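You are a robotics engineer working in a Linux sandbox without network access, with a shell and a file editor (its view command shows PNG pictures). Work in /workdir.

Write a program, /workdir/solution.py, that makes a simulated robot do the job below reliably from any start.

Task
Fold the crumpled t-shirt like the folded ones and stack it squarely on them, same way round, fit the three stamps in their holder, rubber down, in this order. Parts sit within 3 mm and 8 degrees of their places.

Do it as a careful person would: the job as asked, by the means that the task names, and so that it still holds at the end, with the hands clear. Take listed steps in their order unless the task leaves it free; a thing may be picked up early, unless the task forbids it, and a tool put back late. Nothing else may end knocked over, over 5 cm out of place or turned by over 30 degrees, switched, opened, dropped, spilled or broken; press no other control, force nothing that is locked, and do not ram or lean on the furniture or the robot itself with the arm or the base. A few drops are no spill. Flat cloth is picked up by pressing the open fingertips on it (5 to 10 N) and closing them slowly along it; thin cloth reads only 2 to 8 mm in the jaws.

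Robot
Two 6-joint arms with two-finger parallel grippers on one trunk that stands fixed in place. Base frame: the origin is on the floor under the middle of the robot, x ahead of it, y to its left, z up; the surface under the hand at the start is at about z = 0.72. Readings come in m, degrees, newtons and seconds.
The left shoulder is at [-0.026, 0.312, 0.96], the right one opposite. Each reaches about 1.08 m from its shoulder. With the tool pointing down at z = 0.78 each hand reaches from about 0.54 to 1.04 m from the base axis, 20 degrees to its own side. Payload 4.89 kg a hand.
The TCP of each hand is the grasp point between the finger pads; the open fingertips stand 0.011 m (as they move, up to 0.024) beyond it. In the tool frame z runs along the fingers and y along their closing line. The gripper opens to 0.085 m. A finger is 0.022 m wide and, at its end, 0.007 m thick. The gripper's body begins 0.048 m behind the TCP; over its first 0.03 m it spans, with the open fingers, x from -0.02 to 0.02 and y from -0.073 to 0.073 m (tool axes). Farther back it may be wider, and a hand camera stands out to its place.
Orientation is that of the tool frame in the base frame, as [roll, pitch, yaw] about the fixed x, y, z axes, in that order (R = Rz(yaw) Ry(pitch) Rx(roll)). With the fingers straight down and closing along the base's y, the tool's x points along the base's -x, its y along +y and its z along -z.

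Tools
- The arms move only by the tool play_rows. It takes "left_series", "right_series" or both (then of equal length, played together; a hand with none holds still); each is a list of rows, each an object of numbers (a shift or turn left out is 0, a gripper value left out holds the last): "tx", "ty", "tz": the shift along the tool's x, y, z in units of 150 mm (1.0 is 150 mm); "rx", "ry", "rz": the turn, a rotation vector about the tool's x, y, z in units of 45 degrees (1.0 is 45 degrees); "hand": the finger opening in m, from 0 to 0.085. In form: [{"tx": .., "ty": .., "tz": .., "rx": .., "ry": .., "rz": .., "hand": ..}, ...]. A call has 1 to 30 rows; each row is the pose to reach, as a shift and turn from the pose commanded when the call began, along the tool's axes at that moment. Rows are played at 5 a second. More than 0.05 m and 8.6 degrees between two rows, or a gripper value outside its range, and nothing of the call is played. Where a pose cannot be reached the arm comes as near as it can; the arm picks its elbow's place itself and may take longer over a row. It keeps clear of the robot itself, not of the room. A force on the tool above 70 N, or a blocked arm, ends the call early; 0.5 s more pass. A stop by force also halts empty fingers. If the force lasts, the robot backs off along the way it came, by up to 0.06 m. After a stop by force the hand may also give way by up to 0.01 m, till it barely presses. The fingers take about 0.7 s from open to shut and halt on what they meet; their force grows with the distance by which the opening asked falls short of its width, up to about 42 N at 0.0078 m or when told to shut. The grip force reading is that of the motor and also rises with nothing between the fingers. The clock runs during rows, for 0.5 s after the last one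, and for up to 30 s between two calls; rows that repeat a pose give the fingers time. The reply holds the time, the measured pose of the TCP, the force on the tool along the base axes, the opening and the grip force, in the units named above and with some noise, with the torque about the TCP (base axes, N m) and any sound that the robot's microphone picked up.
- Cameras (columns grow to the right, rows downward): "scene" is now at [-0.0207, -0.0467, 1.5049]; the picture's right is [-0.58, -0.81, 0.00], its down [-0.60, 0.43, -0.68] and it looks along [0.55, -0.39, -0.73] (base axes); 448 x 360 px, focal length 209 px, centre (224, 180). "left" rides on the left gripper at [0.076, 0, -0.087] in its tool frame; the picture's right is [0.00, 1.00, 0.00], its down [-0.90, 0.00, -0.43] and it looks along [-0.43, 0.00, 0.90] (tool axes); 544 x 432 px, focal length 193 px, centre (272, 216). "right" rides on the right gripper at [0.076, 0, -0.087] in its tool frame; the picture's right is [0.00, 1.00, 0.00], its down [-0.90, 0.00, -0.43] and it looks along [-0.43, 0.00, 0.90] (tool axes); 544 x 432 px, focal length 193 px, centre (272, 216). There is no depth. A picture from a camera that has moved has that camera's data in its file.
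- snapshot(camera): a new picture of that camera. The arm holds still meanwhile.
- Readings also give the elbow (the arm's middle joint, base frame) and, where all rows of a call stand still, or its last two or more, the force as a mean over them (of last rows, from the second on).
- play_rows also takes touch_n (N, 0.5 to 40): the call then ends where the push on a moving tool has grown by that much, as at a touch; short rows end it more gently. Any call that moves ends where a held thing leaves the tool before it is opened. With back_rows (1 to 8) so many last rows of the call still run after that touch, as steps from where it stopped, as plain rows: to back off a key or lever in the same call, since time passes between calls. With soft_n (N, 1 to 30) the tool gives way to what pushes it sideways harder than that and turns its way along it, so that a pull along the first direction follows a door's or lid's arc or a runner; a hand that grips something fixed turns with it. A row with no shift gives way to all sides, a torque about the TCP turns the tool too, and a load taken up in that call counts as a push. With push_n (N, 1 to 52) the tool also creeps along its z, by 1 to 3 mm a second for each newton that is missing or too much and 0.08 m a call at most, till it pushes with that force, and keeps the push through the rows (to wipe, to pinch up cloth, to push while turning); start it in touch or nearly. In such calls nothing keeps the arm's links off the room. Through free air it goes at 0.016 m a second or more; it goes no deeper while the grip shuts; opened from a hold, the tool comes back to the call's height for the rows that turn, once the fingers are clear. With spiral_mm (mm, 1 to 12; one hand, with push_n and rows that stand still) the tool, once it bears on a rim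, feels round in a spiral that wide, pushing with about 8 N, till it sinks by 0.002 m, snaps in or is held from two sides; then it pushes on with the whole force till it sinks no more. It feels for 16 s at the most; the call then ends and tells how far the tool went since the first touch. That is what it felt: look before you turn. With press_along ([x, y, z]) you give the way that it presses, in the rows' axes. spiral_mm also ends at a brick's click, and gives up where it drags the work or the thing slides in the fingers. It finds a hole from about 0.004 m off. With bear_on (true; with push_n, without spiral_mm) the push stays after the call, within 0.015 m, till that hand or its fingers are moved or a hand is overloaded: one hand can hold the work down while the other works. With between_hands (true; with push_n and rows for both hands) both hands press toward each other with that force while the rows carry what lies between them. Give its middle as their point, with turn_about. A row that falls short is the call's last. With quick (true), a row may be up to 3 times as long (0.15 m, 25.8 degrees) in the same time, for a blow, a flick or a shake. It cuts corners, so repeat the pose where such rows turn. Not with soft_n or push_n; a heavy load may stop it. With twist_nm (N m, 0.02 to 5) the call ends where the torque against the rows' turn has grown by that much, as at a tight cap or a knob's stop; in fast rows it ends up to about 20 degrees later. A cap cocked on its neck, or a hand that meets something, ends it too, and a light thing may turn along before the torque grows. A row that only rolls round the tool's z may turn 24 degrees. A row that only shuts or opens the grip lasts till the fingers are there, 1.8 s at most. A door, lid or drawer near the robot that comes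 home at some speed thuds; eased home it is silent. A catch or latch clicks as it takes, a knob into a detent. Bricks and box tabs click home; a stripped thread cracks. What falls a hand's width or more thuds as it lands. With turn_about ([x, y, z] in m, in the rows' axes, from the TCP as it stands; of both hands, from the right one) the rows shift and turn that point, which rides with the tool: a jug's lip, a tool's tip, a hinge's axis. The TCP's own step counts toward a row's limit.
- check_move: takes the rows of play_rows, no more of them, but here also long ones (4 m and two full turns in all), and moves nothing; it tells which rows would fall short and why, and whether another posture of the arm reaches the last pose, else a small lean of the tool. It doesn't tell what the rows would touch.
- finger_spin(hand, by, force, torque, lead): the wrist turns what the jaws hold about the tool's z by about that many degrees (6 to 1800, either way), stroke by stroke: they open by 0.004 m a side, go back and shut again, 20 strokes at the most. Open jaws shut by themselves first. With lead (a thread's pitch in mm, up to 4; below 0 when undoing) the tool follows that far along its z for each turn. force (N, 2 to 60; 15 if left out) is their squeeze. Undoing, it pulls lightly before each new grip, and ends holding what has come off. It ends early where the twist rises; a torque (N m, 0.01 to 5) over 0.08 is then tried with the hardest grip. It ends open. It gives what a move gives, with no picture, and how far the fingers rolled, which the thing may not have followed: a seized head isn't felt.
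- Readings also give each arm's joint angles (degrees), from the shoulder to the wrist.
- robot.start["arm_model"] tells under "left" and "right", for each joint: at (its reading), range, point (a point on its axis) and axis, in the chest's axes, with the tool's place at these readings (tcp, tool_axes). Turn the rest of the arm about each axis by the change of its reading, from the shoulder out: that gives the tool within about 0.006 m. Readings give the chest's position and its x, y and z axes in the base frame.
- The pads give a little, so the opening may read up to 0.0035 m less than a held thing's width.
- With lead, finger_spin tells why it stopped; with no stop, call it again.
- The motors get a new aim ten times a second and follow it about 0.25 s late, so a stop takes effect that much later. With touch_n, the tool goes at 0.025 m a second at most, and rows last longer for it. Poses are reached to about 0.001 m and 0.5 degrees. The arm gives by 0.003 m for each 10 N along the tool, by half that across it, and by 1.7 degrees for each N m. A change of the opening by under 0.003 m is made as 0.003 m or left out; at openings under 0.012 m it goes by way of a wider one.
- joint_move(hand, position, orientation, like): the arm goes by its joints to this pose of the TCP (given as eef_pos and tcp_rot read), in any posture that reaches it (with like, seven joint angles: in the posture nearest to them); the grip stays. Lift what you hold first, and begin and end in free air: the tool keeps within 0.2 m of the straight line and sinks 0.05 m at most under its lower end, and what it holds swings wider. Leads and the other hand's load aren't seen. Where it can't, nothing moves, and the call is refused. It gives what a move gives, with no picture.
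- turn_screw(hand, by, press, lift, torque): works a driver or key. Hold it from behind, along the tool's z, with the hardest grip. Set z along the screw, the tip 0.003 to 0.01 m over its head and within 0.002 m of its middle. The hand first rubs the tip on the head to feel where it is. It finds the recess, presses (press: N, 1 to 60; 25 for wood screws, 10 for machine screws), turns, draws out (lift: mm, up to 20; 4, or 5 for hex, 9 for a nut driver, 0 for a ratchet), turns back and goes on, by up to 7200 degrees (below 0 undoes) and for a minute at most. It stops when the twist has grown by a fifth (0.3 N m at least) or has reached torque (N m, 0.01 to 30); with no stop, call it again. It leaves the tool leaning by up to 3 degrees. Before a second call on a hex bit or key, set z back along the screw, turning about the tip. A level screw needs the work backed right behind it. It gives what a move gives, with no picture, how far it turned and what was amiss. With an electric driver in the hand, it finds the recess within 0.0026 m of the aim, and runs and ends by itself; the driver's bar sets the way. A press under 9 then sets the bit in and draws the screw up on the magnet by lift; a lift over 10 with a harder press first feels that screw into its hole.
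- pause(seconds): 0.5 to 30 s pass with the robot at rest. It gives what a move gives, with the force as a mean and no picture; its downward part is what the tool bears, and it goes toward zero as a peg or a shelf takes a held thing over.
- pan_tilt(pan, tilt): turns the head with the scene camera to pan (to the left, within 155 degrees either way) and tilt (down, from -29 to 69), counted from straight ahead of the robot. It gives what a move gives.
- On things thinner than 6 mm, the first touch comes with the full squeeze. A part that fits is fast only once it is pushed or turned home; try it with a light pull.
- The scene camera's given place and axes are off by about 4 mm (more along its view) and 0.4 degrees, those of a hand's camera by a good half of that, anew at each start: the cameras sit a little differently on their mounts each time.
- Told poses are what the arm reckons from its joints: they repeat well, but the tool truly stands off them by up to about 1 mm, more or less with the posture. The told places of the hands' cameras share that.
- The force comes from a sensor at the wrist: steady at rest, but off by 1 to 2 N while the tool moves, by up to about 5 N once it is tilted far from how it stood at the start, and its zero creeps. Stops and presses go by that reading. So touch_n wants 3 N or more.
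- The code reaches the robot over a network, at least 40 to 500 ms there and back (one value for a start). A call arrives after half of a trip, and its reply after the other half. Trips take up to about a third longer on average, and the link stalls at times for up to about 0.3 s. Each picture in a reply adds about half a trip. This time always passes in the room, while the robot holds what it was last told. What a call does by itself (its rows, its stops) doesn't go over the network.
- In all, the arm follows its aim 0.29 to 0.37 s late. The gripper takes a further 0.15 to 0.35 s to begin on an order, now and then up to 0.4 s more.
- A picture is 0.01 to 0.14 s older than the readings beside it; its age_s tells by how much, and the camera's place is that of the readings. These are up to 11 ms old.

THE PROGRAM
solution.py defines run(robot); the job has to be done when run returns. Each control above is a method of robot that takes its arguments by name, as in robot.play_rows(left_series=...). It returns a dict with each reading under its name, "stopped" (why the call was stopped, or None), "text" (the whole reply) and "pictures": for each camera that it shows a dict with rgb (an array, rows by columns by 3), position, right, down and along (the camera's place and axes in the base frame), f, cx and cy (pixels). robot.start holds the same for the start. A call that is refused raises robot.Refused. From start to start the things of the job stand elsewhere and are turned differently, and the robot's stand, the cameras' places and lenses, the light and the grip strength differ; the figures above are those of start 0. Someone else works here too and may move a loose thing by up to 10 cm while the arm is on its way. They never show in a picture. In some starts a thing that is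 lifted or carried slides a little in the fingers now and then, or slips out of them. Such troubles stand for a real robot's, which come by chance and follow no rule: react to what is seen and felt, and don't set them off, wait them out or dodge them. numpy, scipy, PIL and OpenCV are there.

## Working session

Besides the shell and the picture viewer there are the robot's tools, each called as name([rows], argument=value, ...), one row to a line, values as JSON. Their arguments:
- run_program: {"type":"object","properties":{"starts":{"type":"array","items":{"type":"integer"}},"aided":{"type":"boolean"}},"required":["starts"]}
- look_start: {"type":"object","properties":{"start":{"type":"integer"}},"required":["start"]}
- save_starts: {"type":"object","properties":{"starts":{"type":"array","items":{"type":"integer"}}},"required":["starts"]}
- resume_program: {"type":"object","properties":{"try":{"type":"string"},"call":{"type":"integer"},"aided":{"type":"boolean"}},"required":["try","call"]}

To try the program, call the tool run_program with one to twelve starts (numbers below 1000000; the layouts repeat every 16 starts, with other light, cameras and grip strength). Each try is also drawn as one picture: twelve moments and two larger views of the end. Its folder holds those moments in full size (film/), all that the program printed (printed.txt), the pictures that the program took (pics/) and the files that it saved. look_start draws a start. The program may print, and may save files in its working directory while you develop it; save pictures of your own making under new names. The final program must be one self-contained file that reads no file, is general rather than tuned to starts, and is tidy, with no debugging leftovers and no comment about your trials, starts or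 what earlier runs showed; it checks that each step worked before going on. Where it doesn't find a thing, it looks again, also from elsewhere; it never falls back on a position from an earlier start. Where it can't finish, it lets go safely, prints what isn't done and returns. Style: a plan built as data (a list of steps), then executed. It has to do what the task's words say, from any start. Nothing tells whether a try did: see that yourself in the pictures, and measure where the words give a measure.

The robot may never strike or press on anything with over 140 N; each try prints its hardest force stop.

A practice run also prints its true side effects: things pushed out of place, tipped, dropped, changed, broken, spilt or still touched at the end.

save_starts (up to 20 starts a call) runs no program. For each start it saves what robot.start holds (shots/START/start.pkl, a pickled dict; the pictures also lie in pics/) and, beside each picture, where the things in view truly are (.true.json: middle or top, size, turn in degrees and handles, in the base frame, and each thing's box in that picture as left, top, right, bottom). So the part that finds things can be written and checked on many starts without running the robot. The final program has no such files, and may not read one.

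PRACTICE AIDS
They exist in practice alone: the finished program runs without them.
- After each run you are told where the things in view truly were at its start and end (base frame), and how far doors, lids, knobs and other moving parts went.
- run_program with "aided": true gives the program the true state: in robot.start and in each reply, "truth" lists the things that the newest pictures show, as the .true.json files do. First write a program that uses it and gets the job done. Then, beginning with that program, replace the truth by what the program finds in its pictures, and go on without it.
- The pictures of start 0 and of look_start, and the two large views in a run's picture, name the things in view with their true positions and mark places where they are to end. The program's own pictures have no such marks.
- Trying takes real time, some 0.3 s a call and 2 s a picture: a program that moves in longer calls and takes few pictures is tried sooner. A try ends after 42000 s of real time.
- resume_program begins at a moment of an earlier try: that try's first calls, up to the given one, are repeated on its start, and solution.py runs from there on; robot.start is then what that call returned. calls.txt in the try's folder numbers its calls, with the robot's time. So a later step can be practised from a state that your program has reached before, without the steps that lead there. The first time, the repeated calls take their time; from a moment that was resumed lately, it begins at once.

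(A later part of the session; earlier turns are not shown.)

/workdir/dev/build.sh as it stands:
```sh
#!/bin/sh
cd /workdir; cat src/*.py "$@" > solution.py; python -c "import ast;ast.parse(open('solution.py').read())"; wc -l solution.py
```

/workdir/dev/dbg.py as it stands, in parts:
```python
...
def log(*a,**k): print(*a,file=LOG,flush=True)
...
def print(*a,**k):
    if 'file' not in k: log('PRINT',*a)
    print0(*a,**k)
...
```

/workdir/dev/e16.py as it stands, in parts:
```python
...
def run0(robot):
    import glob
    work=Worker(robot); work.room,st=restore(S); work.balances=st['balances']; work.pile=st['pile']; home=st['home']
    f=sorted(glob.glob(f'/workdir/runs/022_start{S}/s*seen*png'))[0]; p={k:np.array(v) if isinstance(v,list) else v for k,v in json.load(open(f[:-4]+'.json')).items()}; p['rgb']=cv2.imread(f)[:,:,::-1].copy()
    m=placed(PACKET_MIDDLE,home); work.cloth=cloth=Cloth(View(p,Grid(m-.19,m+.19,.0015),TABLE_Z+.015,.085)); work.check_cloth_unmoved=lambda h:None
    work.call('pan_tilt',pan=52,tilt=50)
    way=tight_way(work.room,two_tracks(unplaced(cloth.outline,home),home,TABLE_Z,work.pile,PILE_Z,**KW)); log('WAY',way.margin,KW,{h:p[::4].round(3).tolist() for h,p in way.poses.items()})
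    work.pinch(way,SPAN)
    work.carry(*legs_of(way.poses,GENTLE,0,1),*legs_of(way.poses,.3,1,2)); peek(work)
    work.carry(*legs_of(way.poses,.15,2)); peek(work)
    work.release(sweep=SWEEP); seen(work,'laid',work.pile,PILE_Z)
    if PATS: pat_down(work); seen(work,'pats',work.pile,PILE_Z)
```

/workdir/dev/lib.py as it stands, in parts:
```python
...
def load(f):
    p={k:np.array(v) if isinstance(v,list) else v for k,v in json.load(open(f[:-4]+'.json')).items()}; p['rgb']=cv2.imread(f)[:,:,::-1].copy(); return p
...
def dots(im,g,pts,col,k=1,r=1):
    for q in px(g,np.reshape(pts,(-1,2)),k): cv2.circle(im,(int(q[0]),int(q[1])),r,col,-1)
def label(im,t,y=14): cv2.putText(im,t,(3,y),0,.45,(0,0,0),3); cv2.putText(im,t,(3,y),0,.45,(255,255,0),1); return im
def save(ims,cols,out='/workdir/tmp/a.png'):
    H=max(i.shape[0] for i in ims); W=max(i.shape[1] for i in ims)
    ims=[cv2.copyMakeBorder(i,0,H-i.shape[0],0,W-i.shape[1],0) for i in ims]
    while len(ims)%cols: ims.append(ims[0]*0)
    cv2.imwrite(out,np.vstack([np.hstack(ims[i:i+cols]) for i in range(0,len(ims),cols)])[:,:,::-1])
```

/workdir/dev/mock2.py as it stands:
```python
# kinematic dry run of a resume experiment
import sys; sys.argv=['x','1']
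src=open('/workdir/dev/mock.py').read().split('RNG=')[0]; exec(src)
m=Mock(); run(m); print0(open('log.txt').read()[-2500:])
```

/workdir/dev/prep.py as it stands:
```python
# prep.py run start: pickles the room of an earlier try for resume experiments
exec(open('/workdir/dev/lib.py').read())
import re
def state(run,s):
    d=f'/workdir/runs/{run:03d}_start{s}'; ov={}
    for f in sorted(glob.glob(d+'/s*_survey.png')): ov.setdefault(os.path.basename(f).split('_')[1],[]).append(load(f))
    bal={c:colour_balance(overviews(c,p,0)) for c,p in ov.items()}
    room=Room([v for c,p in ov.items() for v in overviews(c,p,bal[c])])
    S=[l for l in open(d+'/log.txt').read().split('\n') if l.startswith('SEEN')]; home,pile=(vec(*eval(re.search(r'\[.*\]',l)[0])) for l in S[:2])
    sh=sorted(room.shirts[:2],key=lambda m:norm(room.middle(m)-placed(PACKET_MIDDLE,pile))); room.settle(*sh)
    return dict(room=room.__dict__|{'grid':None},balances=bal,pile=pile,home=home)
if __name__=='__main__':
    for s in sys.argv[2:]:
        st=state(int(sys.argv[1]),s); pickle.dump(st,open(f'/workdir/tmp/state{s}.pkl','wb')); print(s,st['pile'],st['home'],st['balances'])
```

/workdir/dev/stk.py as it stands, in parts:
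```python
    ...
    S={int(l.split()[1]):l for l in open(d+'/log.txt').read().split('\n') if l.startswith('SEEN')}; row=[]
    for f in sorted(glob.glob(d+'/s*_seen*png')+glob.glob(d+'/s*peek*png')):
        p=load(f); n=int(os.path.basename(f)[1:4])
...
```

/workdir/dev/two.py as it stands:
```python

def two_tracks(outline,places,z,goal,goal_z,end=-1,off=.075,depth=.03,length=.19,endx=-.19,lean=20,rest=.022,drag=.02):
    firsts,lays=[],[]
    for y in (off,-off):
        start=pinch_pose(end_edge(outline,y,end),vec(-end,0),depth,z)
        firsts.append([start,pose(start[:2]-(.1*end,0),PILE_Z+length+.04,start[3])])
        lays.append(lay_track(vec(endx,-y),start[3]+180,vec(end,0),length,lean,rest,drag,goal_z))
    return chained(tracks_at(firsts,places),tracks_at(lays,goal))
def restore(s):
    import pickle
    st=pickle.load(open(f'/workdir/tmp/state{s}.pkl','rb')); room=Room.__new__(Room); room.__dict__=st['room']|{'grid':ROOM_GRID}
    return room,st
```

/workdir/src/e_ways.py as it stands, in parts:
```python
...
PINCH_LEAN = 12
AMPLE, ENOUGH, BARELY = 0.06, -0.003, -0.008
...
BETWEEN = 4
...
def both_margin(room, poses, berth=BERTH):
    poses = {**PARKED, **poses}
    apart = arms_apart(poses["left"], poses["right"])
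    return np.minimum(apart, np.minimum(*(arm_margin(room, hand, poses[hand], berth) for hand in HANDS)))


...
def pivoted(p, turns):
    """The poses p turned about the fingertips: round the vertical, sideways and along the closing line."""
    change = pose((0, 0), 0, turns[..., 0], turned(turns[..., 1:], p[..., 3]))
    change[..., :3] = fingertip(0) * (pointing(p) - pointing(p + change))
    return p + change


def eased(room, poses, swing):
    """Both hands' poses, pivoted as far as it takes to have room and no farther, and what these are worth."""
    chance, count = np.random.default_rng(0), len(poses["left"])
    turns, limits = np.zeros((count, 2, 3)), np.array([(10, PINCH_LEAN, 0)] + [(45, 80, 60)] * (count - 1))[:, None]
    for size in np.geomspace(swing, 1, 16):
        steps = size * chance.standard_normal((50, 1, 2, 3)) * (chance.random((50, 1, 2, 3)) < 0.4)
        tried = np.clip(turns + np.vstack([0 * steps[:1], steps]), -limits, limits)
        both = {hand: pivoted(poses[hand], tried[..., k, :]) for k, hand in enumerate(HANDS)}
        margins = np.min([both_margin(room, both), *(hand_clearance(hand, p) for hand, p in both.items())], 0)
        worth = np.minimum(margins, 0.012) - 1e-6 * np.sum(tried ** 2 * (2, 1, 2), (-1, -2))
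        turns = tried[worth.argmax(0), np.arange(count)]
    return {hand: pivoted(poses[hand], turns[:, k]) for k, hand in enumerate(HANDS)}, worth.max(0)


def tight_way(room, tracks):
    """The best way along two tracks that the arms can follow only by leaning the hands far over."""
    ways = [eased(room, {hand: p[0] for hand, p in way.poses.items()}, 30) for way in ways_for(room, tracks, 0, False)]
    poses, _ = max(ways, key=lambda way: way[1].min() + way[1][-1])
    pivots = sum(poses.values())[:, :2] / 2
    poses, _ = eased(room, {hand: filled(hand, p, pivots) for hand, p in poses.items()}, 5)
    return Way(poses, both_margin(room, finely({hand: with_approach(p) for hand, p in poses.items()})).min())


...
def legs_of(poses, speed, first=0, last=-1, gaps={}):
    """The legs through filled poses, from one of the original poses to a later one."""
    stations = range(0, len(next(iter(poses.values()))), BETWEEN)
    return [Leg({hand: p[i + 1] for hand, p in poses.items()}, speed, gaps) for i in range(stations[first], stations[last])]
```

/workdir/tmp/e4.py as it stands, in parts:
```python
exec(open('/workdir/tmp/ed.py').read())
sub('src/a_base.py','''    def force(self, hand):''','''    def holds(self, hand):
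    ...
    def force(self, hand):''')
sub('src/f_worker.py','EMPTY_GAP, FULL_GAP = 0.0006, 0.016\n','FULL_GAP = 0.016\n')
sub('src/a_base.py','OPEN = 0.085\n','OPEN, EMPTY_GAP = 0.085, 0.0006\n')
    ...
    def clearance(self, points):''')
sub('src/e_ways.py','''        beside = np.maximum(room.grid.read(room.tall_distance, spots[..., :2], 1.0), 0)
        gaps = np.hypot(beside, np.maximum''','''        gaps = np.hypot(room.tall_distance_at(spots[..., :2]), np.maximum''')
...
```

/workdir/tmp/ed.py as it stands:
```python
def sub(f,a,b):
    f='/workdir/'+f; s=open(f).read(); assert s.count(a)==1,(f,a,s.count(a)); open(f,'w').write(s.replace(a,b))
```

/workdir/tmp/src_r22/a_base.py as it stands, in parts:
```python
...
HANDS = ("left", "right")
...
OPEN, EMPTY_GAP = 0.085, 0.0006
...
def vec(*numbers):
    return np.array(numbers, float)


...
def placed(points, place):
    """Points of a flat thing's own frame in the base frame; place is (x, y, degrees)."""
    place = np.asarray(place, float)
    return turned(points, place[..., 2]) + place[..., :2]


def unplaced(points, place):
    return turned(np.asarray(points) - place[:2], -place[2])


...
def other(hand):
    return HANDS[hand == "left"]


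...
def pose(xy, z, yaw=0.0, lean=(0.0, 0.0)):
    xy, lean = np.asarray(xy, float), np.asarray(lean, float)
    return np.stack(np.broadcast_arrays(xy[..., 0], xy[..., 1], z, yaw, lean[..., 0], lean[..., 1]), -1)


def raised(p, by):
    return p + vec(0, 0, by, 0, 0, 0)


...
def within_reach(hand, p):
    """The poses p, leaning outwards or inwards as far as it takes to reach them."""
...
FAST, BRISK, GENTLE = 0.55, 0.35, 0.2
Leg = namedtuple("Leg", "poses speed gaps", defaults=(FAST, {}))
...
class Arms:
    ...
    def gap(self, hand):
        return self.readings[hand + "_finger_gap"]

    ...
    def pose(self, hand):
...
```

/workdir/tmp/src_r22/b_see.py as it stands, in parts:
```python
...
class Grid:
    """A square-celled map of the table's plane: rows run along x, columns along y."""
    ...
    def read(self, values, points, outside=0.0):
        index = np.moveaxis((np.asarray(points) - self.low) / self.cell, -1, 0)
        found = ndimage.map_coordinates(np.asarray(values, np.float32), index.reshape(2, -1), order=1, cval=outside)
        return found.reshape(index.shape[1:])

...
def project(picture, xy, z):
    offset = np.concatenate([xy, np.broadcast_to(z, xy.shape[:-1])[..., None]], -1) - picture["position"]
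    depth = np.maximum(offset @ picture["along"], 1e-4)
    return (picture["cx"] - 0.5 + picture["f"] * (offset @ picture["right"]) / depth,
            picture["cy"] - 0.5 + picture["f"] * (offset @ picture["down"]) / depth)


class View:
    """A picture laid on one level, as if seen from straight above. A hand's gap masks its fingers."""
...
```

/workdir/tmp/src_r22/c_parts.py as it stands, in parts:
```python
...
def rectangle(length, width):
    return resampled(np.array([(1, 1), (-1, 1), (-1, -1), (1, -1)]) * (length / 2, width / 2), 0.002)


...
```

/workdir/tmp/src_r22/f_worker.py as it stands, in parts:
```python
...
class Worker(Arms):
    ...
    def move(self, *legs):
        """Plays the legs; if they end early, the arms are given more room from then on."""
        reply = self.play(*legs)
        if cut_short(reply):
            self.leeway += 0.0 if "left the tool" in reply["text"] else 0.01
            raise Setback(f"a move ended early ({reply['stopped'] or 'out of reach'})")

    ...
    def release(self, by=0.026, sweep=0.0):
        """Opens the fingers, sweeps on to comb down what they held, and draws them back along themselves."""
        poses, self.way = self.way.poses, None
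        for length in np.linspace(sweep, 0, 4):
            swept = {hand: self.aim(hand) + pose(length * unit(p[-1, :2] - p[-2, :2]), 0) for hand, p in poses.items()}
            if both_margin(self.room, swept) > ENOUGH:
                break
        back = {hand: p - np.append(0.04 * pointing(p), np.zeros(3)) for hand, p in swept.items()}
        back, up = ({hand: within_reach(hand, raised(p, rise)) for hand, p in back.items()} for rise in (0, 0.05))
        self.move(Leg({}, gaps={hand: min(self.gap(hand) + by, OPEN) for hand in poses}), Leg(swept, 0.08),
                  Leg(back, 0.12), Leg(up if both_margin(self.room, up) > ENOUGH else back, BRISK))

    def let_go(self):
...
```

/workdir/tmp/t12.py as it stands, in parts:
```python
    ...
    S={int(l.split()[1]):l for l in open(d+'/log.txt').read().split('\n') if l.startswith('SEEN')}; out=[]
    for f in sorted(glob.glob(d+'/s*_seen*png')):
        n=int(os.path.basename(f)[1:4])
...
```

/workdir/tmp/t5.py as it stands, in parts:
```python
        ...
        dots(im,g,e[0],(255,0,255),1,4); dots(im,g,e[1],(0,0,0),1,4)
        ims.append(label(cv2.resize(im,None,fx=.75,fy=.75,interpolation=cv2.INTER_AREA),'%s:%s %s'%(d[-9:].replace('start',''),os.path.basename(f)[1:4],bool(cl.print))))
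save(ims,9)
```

```bash
cd /workdir && sed -i "s/room=Room.__new__(Room)/room=object.__new__(globals().get('Room0',Room))/" dev/two.py && sh dev/build.sh dev/dbg.py dev/two.py dev/e16.py && python dev/mock2.py | cut -c1-250
```

```text
2061 solution.py
 {} {'left': [[0.436, 0.255, 0.746, 109.683, -2.033, -3.189], [0.34, 0.221, 1.016, 109.93, 1.315, -2.861], [0.462, 0.68, 1.016, 90.777, 0.15, -0.049], [0.442, 0.68, 0.966, 91.217, 0.041, -0.158], [0.379, 0.679, 0.901, 91.163, 7.173, -0.189], [0.316, 
2 pinch left=9 right=9 real 0 t 2.8  l [0.4592, 0.2632, 0.7958] F[0.0, 0.0, 0.0] g0.05/15 r [0.506, 0.1203, 0.7957] F[0.0, 0.0, 0.0] g0.05/15
3 pinch left=4 right=4 real 0 t 4.6  l [0.4592, 0.2632, 0.7458] F[0.0, 0.0, 0.0] g0.05/15 r [0.506, 0.1203, 0.7457] F[0.0, 0.0, 0.0] g0.05/15
4 pinch left=8 right=8 push_=6 real 0 t 7.2  l [0.4357, 0.2548, 0.7458] F[0.0, 0.0, 0.0] g0.004/15 r [0.4825, 0.1117, 0.7457] F[0.0, 0.0, 0.0] g0.004/15
5 carry left=17 right=17 real 0 t 11.6  l [0.462, 0.6804, 1.016] F[0.0, 0.0, 0.0] g0.004/15 r [0.4638, 0.5147, 1.0101] F[0.0, 0.0, 0.0] g0.004/15
6 snap scene peek 0.21 0.838
7 carry left=12 right=12 real 0 t 15.0  l [0.2495, 0.6844, 0.8065] F[0.0, 0.0, 0.0] g0.004/15 r [0.2679, 0.5165, 0.8016] F[0.0, 0.0, 0.0] g0.004/15
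8 snap scene peek 0.21 0.838
WARN apart 3 -0.015233441866003276
WARN apart 4 -0.018891855395124398
9 release left=5 right=5 real 0 t 17.0  l [0.2318, 0.6991, 0.844] F[0.0, 0.0, 0.0] g0.03/15 r [0.2762, 0.4998, 0.8309] F[0.0, 0.0, 0.0] g0.03/15
WARN apart 0 -0.04348759930414966
WARN apart 1 -0.056957705816663984
WARN apart 2 -0.022623630186516606
WARN margin right 9 [  0.541  -0.158   1.007  65.725 -24.38   18.665] -0.029635210333875808 0.18988730605128484
WARN margin right 10 [  0.544  -0.262   1.024  54.365 -22.177  16.979] -0.009805020179764003 0.19990107652661054
10 look left=25 right=25 real 0 t 23.0  l [0.336, 0.603, 1.082] F[0.0, 0.0, 0.0] g0.085/15 r [0.02, -0.77, 1.2] F[0.0, 0.0, 0.0] g0.03/15
11 snap left seen-look 0.21 0.838
  # seen packet 1.00 [0.437 0.604 0.927] area 0.0324 cpu 0.0
SEEN 11 laid [0.4435, 0.605, 1.0831] 0.762 x -0.217 -0.016 y -0.088 0.086 thick 76 share 1.00
   corners [[-0.014, -0.58], [-0.173, -0.579], [-0.167, -0.714], [-0.007, -0.739], [-0.048, -0.631]] print (array([-0.144, -0.004]), np.float64(-0.0781553965171895))
```

```bash
cd /workdir && python - <<'E'
exec(open('/workdir/tmp/ed.py').read())
sub('src/e_ways.py','''    """Both hands' poses, pivoted as far as it takes to have room and no farther, and what these are worth."""
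    chance, count = np.random.default_rng(0), len(poses["left"])
    turns, limits = np.zeros((count, 2, 3)), np.array([(10, PINCH_LEAN, 0)] + [(45, 80, 60)] * (count - 1))[:, None]
    for size in np.geomspace(swing, 1, 16):
        steps = size * chance.standard_normal((50, 1, 2, 3)) * (chance.random((50, 1, 2, 3)) < 0.4)
        tried = np.clip(turns + np.vstack([0 * steps[:1], steps]), -limits, limits)
        both = {hand: pivoted(poses[hand], tried[..., k, :]) for k, hand in enumerate(HANDS)}
''','''    """The hands' poses, pivoted as far as it takes to have room and no farther, and what these are worth."""
    chance, count, shape = np.random.default_rng(0), len(next(iter(poses.values()))), (50, 1, len(poses), 3)
    turns, limits = np.zeros(3), np.array([(10, PINCH_LEAN, 0)] + [(45, 80, 60)] * (count - 1))[:, None]
    for size in np.geomspace(swing, 1, 16):
        steps = size * chance.standard_normal(shape) * (chance.random(shape) < 0.4)
        tried = np.clip(turns + np.vstack([0 * steps[:1], steps]), -limits, limits)
        both = {hand: pivoted(p, tried[..., k, :]) for k, (hand, p) in enumerate(poses.items())}
''')
sub('src/e_ways.py','''    return {hand: pivoted(poses[hand], turns[:, k]) for k, hand in enumerate(HANDS)}, worth.max(0)''','''    return {hand: pivoted(p, turns[:, k]) for k, (hand, p) in enumerate(poses.items())}, worth.max(0)''')
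sub('src/f_worker.py','''        back, up = ({hand: within_reach(hand, raised(p, rise)) for hand, p in back.items()} for rise in (0, 0.05))
        self.move(Leg({}, gaps={hand: min(self.gap(hand) + by, OPEN) for hand in poses}), Leg(swept, 0.08),
                  Leg(back, 0.12), Leg(up if both_margin(self.room, up) > ENOUGH else back, BRISK))
''','''        exits, _ = eased(self.room, {hand: np.array([swept[hand], p, raised(p, 0.05)]) for hand, p in back.items()}, 12)
        back, up = ({hand: p[k] for hand, p in exits.items()} for k in (1, 2))
        self.move(Leg({}, gaps={hand: min(self.gap(hand) + by, OPEN) for hand in poses}), Leg(swept, 0.08),
                  Leg(back, 0.12), Leg(up if both_margin(self.room, up) > ENOUGH else back, BRISK))

    def thread_to(self, goals):
        """Takes the hands the short way to these poses, where the arms are close to each other."""
        poses, _ = eased(self.room, {hand: np.linspace(self.pose(hand), p, 5) for hand, p in goals.items()}, 12)
        self.move(*legs_of(poses, BRISK))
''')
sub('dev/e16.py',"work.release(sweep=SWEEP); seen","work.release(sweep=SWEEP); work.thread_to({h:p[2*BETWEEN] for h,p in way.poses.items()}); seen")
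E
sh dev/build.sh dev/dbg.py dev/two.py dev/e16.py && python dev/mock2.py | cut -c1-250
```

```text
2067 solution.py
1  pan=52 tilt=50 real 0 t 0 
WAY 0.010240304376278563 {} {'right': [[0.484, 0.108, 0.745, -60.034, -7.833, 11.842], [0.388, 0.072, 1.015, -68.406, -2.797, 16.195], [0.461, 0.516, 1.011, -88.311, 9.122, 38.092], [0.441, 0.517, 0.962, -89.188, 9.327, 32.413], [0.383, 0.519, 0.899,
2 pinch left=10 right=10 real 0 t 3.0  l [0.4556, 0.2717, 0.7951] F[0.0, 0.0, 0.0] g0.05/15 r [0.5056, 0.1205, 0.7951] F[0.0, 0.0, 0.0] g0.05/15
3 pinch left=4 right=4 real 0 t 4.8  l [0.4556, 0.2717, 0.7451] F[0.0, 0.0, 0.0] g0.05/15 r [0.5056, 0.1205, 0.7451] F[0.0, 0.0, 0.0] g0.05/15
4 pinch left=8 right=8 push_=6 real 0 t 7.4  l [0.4339, 0.2592, 0.7451] F[0.0, 0.0, 0.0] g0.004/15 r [0.4839, 0.108, 0.7451] F[0.0, 0.0, 0.0] g0.004/15
5 carry left=17 right=17 real 0 t 11.8  l [0.4624, 0.6801, 1.016] F[0.0, 0.0, 0.0] g0.004/15 r [0.4614, 0.5156, 1.0106] F[0.0, 0.0, 0.0] g0.004/15
6 snap scene peek 0.21 0.838
7 carry left=12 right=12 real 0 t 15.2  l [0.2498, 0.6756, 0.8079] F[0.0, 0.0, 0.0] g0.004/15 r [0.2674, 0.5152, 0.8011] F[0.0, 0.0, 0.0] g0.004/15
8 snap scene peek 0.21 0.838
9 release left=6 right=6 real 0 t 17.4  l [0.2423, 0.6692, 0.8959] F[0.0, 0.0, 0.0] g0.03/15 r [0.2785, 0.4978, 0.8774] F[0.0, 0.0, 0.0] g0.03/15
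10 thread_to left=5 right=5 real 0 t 19.4  l [0.4624, 0.6801, 1.016] F[0.0, 0.0, 0.0] g0.03/15 r [0.4614, 0.5156, 1.0106] F[0.0, 0.0, 0.0] g0.03/15
11 look left=21 right=21 real 0 t 24.6  l [0.336, 0.603, 1.082] F[0.0, 0.0, 0.0] g0.085/15 r [0.02, -0.77, 1.2] F[0.0, 0.0, 0.0] g0.03/15
12 snap left seen-look 0.21 0.838
  # seen packet 1.00 [0.437 0.604 0.927] area 0.0324 cpu 0.0
SEEN 12 laid [0.4435, 0.605, 1.0831] 0.762 x -0.217 -0.016 y -0.088 0.086 thick 76 share 1.00
   corners [[-0.014, -0.58], [-0.173, -0.579], [-0.167, -0.714], [-0.007, -0.739], [-0.048, -0.631]] print (array([-0.144, -0.004]), np.float64(-0.0781553965171895))
```

```bash
cd /workdir && python - <<'E'
exec(open('/workdir/tmp/ed.py').read())
sub('src/e_ways.py','''        worth = np.minimum(margins, 0.012) - 1e-6 * np.sum(tried ** 2 * (2, 1, 2), (-1, -2))
''','''        worth = np.minimum(margins, 0.012) - 0.004 * np.sum((tried / np.maximum(limits, 1)) ** 2, (-1, -2))
''')
sub('src/e_ways.py','way[1].min() + way[1][-1])','way[1].min() + way[1][0] + way[1][-1])')
E
sh dev/build.sh dev/dbg.py dev/two.py dev/e16.py && python dev/mock2.py | cut -c1-150; grep WAY tmp/mock1/log.txt
```

```text
2067 solution.py
1  pan=52 tilt=50 real 0 t 0 
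WAY 0.011864369433148985 {} {'right': [[0.482, 0.113, 0.746, 110.037, -3.515, 0.889], [0.387, 0.078, 1.016, 109.611, -0.97, 2.217], [0.463, 0.515, 1.0
2 pinch left=9 right=9 real 0 t 2.8  l [0.4589, 0.264, 0.7957] F[0.0, 0.0, 0.0] g0.05/15 r [0.5057, 0.1211, 0.7958] F[0.0, 0.0, 0.0] g0.05/15
3 pinch left=4 right=4 real 0 t 4.6  l [0.4589, 0.264, 0.7457] F[0.0, 0.0, 0.0] g0.05/15 r [0.5057, 0.1211, 0.7458] F[0.0, 0.0, 0.0] g0.05/15
4 pinch left=8 right=8 push_=6 real 0 t 7.2  l [0.4353, 0.2556, 0.7457] F[0.0, 0.0, 0.0] g0.004/15 r [0.4822, 0.1125, 0.7458] F[0.0, 0.0, 0.0] g0.004/
5 carry left=17 right=17 real 0 t 11.6  l [0.4621, 0.6802, 1.016] F[0.0, 0.0, 0.0] g0.004/15 r [0.4628, 0.5151, 1.0103] F[0.0, 0.0, 0.0] g0.004/15
6 snap scene peek 0.21 0.838
7 carry left=12 right=12 real 0 t 15.0  l [0.2491, 0.6765, 0.8078] F[0.0, 0.0, 0.0] g0.004/15 r [0.2677, 0.516, 0.8015] F[0.0, 0.0, 0.0] g0.004/15
8 snap scene peek 0.21 0.838
9 release left=6 right=6 real 0 t 17.2  l [0.2414, 0.6692, 0.8952] F[0.0, 0.0, 0.0] g0.03/15 r [0.2766, 0.4995, 0.8806] F[0.0, 0.0, 0.0] g0.03/15
10 thread_to left=5 right=5 real 0 t 19.2  l [0.4621, 0.6802, 1.016] F[0.0, 0.0, 0.0] g0.03/15 r [0.4628, 0.5151, 1.0103] F[0.0, 0.0, 0.0] g0.03/15
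11 look left=21 right=21 real 0 t 24.4  l [0.336, 0.603, 1.082] F[0.0, 0.0, 0.0] g0.085/15 r [0.02, -0.77, 1.2] F[0.0, 0.0, 0.0] g0.03/15
12 snap left seen-look 0.21 0.838
  # seen packet 1.00 [0.437 0.604 0.927] area 0.0324 cpu 0.0
SEEN 12 laid [0.4435, 0.605, 1.0831] 0.762 x -0.217 -0.016 y -0.088 0.086 thick 76 share 1.00
   corners [[-0.014, -0.58], [-0.173, -0.579], [-0.167, -0.714], [-0.007, -0.739], [-0.048, -0.631]] print (array([-0.144, -0.004]), np.float64(-0.078

WAY 0.011864369433148985 {} {'right': [[0.482, 0.113, 0.746, 110.037, -3.515, 0.889], [0.387, 0.078, 1.016, 109.611, -0.97, 2.217], [0.463, 0.515, 1.01, 90.811, 5.614, 39.767], [0.443, 0.516, 0.962, 91.049, 4.295, 34.521], [0.382, 0.519, 0.899, 92.076, 6.842, 24.095], [0.331, 0.518, 0.833, 91.857, -15.204, 24.654], [0.268, 0.516, 0.801, 114.381, -33.451, 27.487]], 'left': [[0.435, 0.256, 0.746, 109.539, -1.34, -5.097], [0.34, 0.221, 1.016, 110.192, 1.292, -4.179], [0.462, 0.68, 1.016, 91.083, -0.006, 0.291], [0.442, 0.68, 0.966, 91.083, -0.022, 1.158], [0.379, 0.679, 0.901, 91.35, 7.205, -0.109], [0.316, 0.677, 0.835, 91.523, 14.158, 0.89], [0.249, 0.677, 0.808, 90.354, 7.329, -0.329]]}
```

resume_program(try="022_start65", call=75, aided=true)

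```text
start 65: the program ran to its end; ended at 244 s after 12 calls; force stops 0; side effects: none; picture: runs/023_start65/film.png
truly, at the start (base frame, m): blue t-shirt middle [0.362, -0.058, 0.755], its own corners (two of the hem, then the upper outer ends) [[0.321, -0.079, 0.723], [0.362, -0.072, 0.721], [0.43, -0.11, 0.721], [0.308, 0.031, 0.721]], the middle of its top edge [0.407, -0.027, 0.727], 21% lying open; square stamp middle [0.479, 0.431, 0.736], turned 176.0 degrees; round stamp middle [0.515, 0.659, 0.736], turned -97.0 degrees; oblong stamp middle [0.515, 0.524, 0.736], turned 156.0 degrees; folded blue t-shirt middle [0.333, 0.603, 0.751], turned -89.0 degrees; folded blue t-shirt middle [0.344, 0.596, 0.73], turned -91.0 degrees
truly, at the end (base frame, m): blue t-shirt middle [0.325, 0.608, 0.776], its own corners (two of the hem, then the upper outer ends) [[0.393, 0.671, 0.771], [0.38, 0.537, 0.774], [0.361, 0.574, 0.767], [0.377, 0.675, 0.772]], the middle of its top edge [0.452, 0.603, 0.758], 30% lying open; square stamp middle [0.479, 0.431, 0.736], turned 176.0 degrees; round stamp middle [0.515, 0.659, 0.736], turned -97.0 degrees; oblong stamp middle [0.515, 0.524, 0.736], turned 156.0 degrees
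```

```bash
cd /workdir && cut -c1-260 runs/023_start65/log.txt | grep -v WAY; cat > dev/res.py <<'E'
# res.py run...: top view + peeks of resume experiments
exec(open('/workdir/dev/lib.py').read())
import re
class G2:
    def __init__(s,pl,h,c): g=Grid((-.107-h,-h),(-.107+h,h),c); s.own=g; s.points=placed(g.points,pl); s.cell=c
ims=[]; N=int(os.environ.get('N',4))
for run in sys.argv[1:]:
    d=glob.glob(f'/workdir/runs/{int(run):03d}_*')[0]; row=[]
    S={int(l.split()[1]):l for l in open(d+'/log.txt').read().split('\n') if l.startswith('SEEN')}
    for f in sorted(glob.glob(d+'/s*_seen*png')+glob.glob(d+'/s*peek*png')):
        p=load(f); n=int(os.path.basename(f)[1:4])
        if 'peek' in f:
            if os.environ.get('OB')=='0': continue
            u,v=project(p,p['own'][:,:2].mean(0),p['own'][:,2].mean()+.03); w=110 if 'scene' in f else 330; im=cv2.resize(cv2.getRectSubPix(p['rgb'],(w,w),(float(u),float(v))),(320,320),interpolation=cv2.INTER_CUBIC); t=''
        elif n in S:
            l=S[n]; pl=vec(*eval(re.search(r'\[.*\]',l)[0])); z=float(l.split(']')[1].split()[0]); t=l.split()[2]+' '+l.split('thick')[1].replace('share ','')
            g=G2(pl,.16,.001); im=up(View(p,g,z+.02).rgb); dots(im,g.own,rectangle(.229,.189)[0][::3]+(-.109,0),(255,0,0),1,0)
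            for q,col in zip(p.get('own',[]),((255,0,0),(255,128,0),(0,255,0),(0,255,255),(255,0,255))): dots(im,g.own,unplaced(q[:2],pl),col,1,2)
        else: continue
        row.append(label(np.ascontiguousarray(im[:320,:320]),'%s:%s %s'%(run,n,t)))
    while len(row)%N and not os.environ.get('PACK'): row.append(row[0]*0)
    ims+=row
save(ims,N)
E
N=3 python dev/res.py 23 && echo built
```

```text
1  pan=52 tilt=50 real 4 t 212.9 
2 pinch left=18 right=18 real 22 t 221.6  l [0.4605, 0.265, 0.7961] F[-0.1, -0.6, 0.1] g0.0499/0.0 r [0.5105, 0.1198, 0.7975] F[0.6, 0.2, 0.0] g0.0504/0.0
3 pinch left=4 right=4 real 23 t 223.1  l [0.4598, 0.2632, 0.7473] F[-0.9, -0.3, 5.6] g0.0504/1.6 r [0.5063, 0.1215, 0.7473] F[1.0, -0.2, 3.5] g0.0504/0.3
4 pinch left=8 right=8 push_=6 real 95 t 226.1  l [0.4375, 0.2561, 0.7512] F[2.2, 0.1, 7.3] g0.0065/34.9 r [0.4834, 0.1129, 0.7507] F[1.1, 2.0, 6.9] g0.0067/12.3
5 carry left=17 right=17 real 140 t 230.2  l [0.4631, 0.6809, 1.0155] F[-0.5, -3.1, 0.0] g0.0065/35.5 r [0.4606, 0.5171, 1.0058] F[2.8, 5.9, -0.8] g0.0067/11.5
6 snap scene peek 0.09 1.012
7 carry left=12 right=12 real 112 t 233.5  l [0.2492, 0.6779, 0.8083] F[0.3, -1.2, 1.5] g0.0065/34.7 r [0.2689, 0.5189, 0.8009] F[1.8, 2.5, -1.1] g0.0065/11.0
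8 snap scene peek 0.28 0.807
9 release left=6 right=6 real 75 t 236.3  l [0.2417, 0.6707, 0.8951] F[-0.1, -1.3, 0.4] g0.0324/0.1 r [0.2779, 0.5021, 0.8799] F[1.3, 1.3, -1.7] g0.0324/0.1
10 thread_to left=5 right=5 real 6 t 238.5  l [0.4623, 0.68, 1.0157] F[-0.5, -0.6, 0.2] g0.0324/0.1 r [0.4619, 0.5158, 1.0115] F[3.1, 4.5, -0.5] g0.0324/0.1
11 look left=21 right=21 real 16 t 243.6  l [0.3363, 0.6031, 1.0818] F[-0.5, -0.5, 0.6] g0.0847/0.0 r [0.0229, -0.7708, 1.2014] F[0.2, 0.3, -0.4] g0.0324/0.0
12 snap left seen-look 0.3 0.801
  # seen packet 0.97 [ 0.45   0.603 -1.473] area 0.0392 cpu 0.0
SEEN 12 laid [0.4435, 0.605, 1.0831] 0.762 x -0.219 0.002 y -0.095 0.101 thick 39 share 0.97
   corners [[-0.002, 0.085], [-0.212, 0.094], [-0.209, -0.084], [-0.004, -0.091], [0.008, -0.002]] print (array([-0.109, -0.003]), np.float64(-5.291857665481416))
built
```

View /workdir/tmp/a.png

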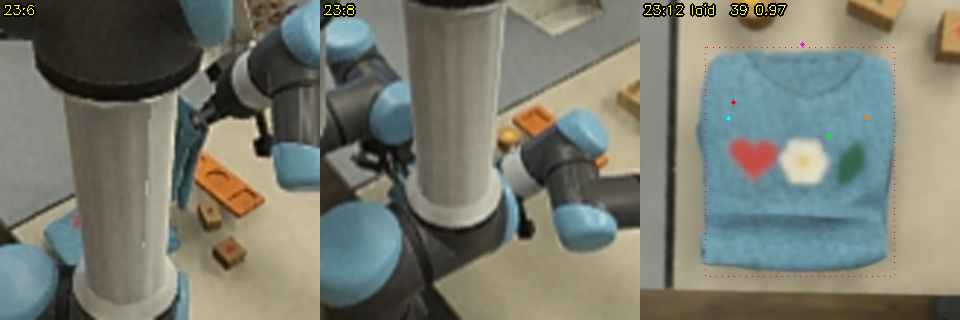

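```bash
cd /workdir; ls runs/023_start65 runs/023_start65/film; python -c "
import cv2; im=cv2.imread('runs/023_start65/film.png'); print(im.shape)"
```

```text
runs/023_start65:
calls.txt
film
film.png
log.txt
pics
printed.txt
s006_scene_peek.json
s006_scene_peek.png
s008_scene_peek.json
s008_scene_peek.png
s012_left_seen-look.json
s012_left_seen-look.png
solution.py
true006.json
true008.json
true012.json

runs/023_start65/film:
00_0s.png
01_12s.png
02_62s.png
03_92s.png
04_106s.png
05_118s.png
06_136s.png
07_154s.png
08_178s.png
09_213s.png
10_230s.png
11_244s.png
(1000, 1280, 3)
```

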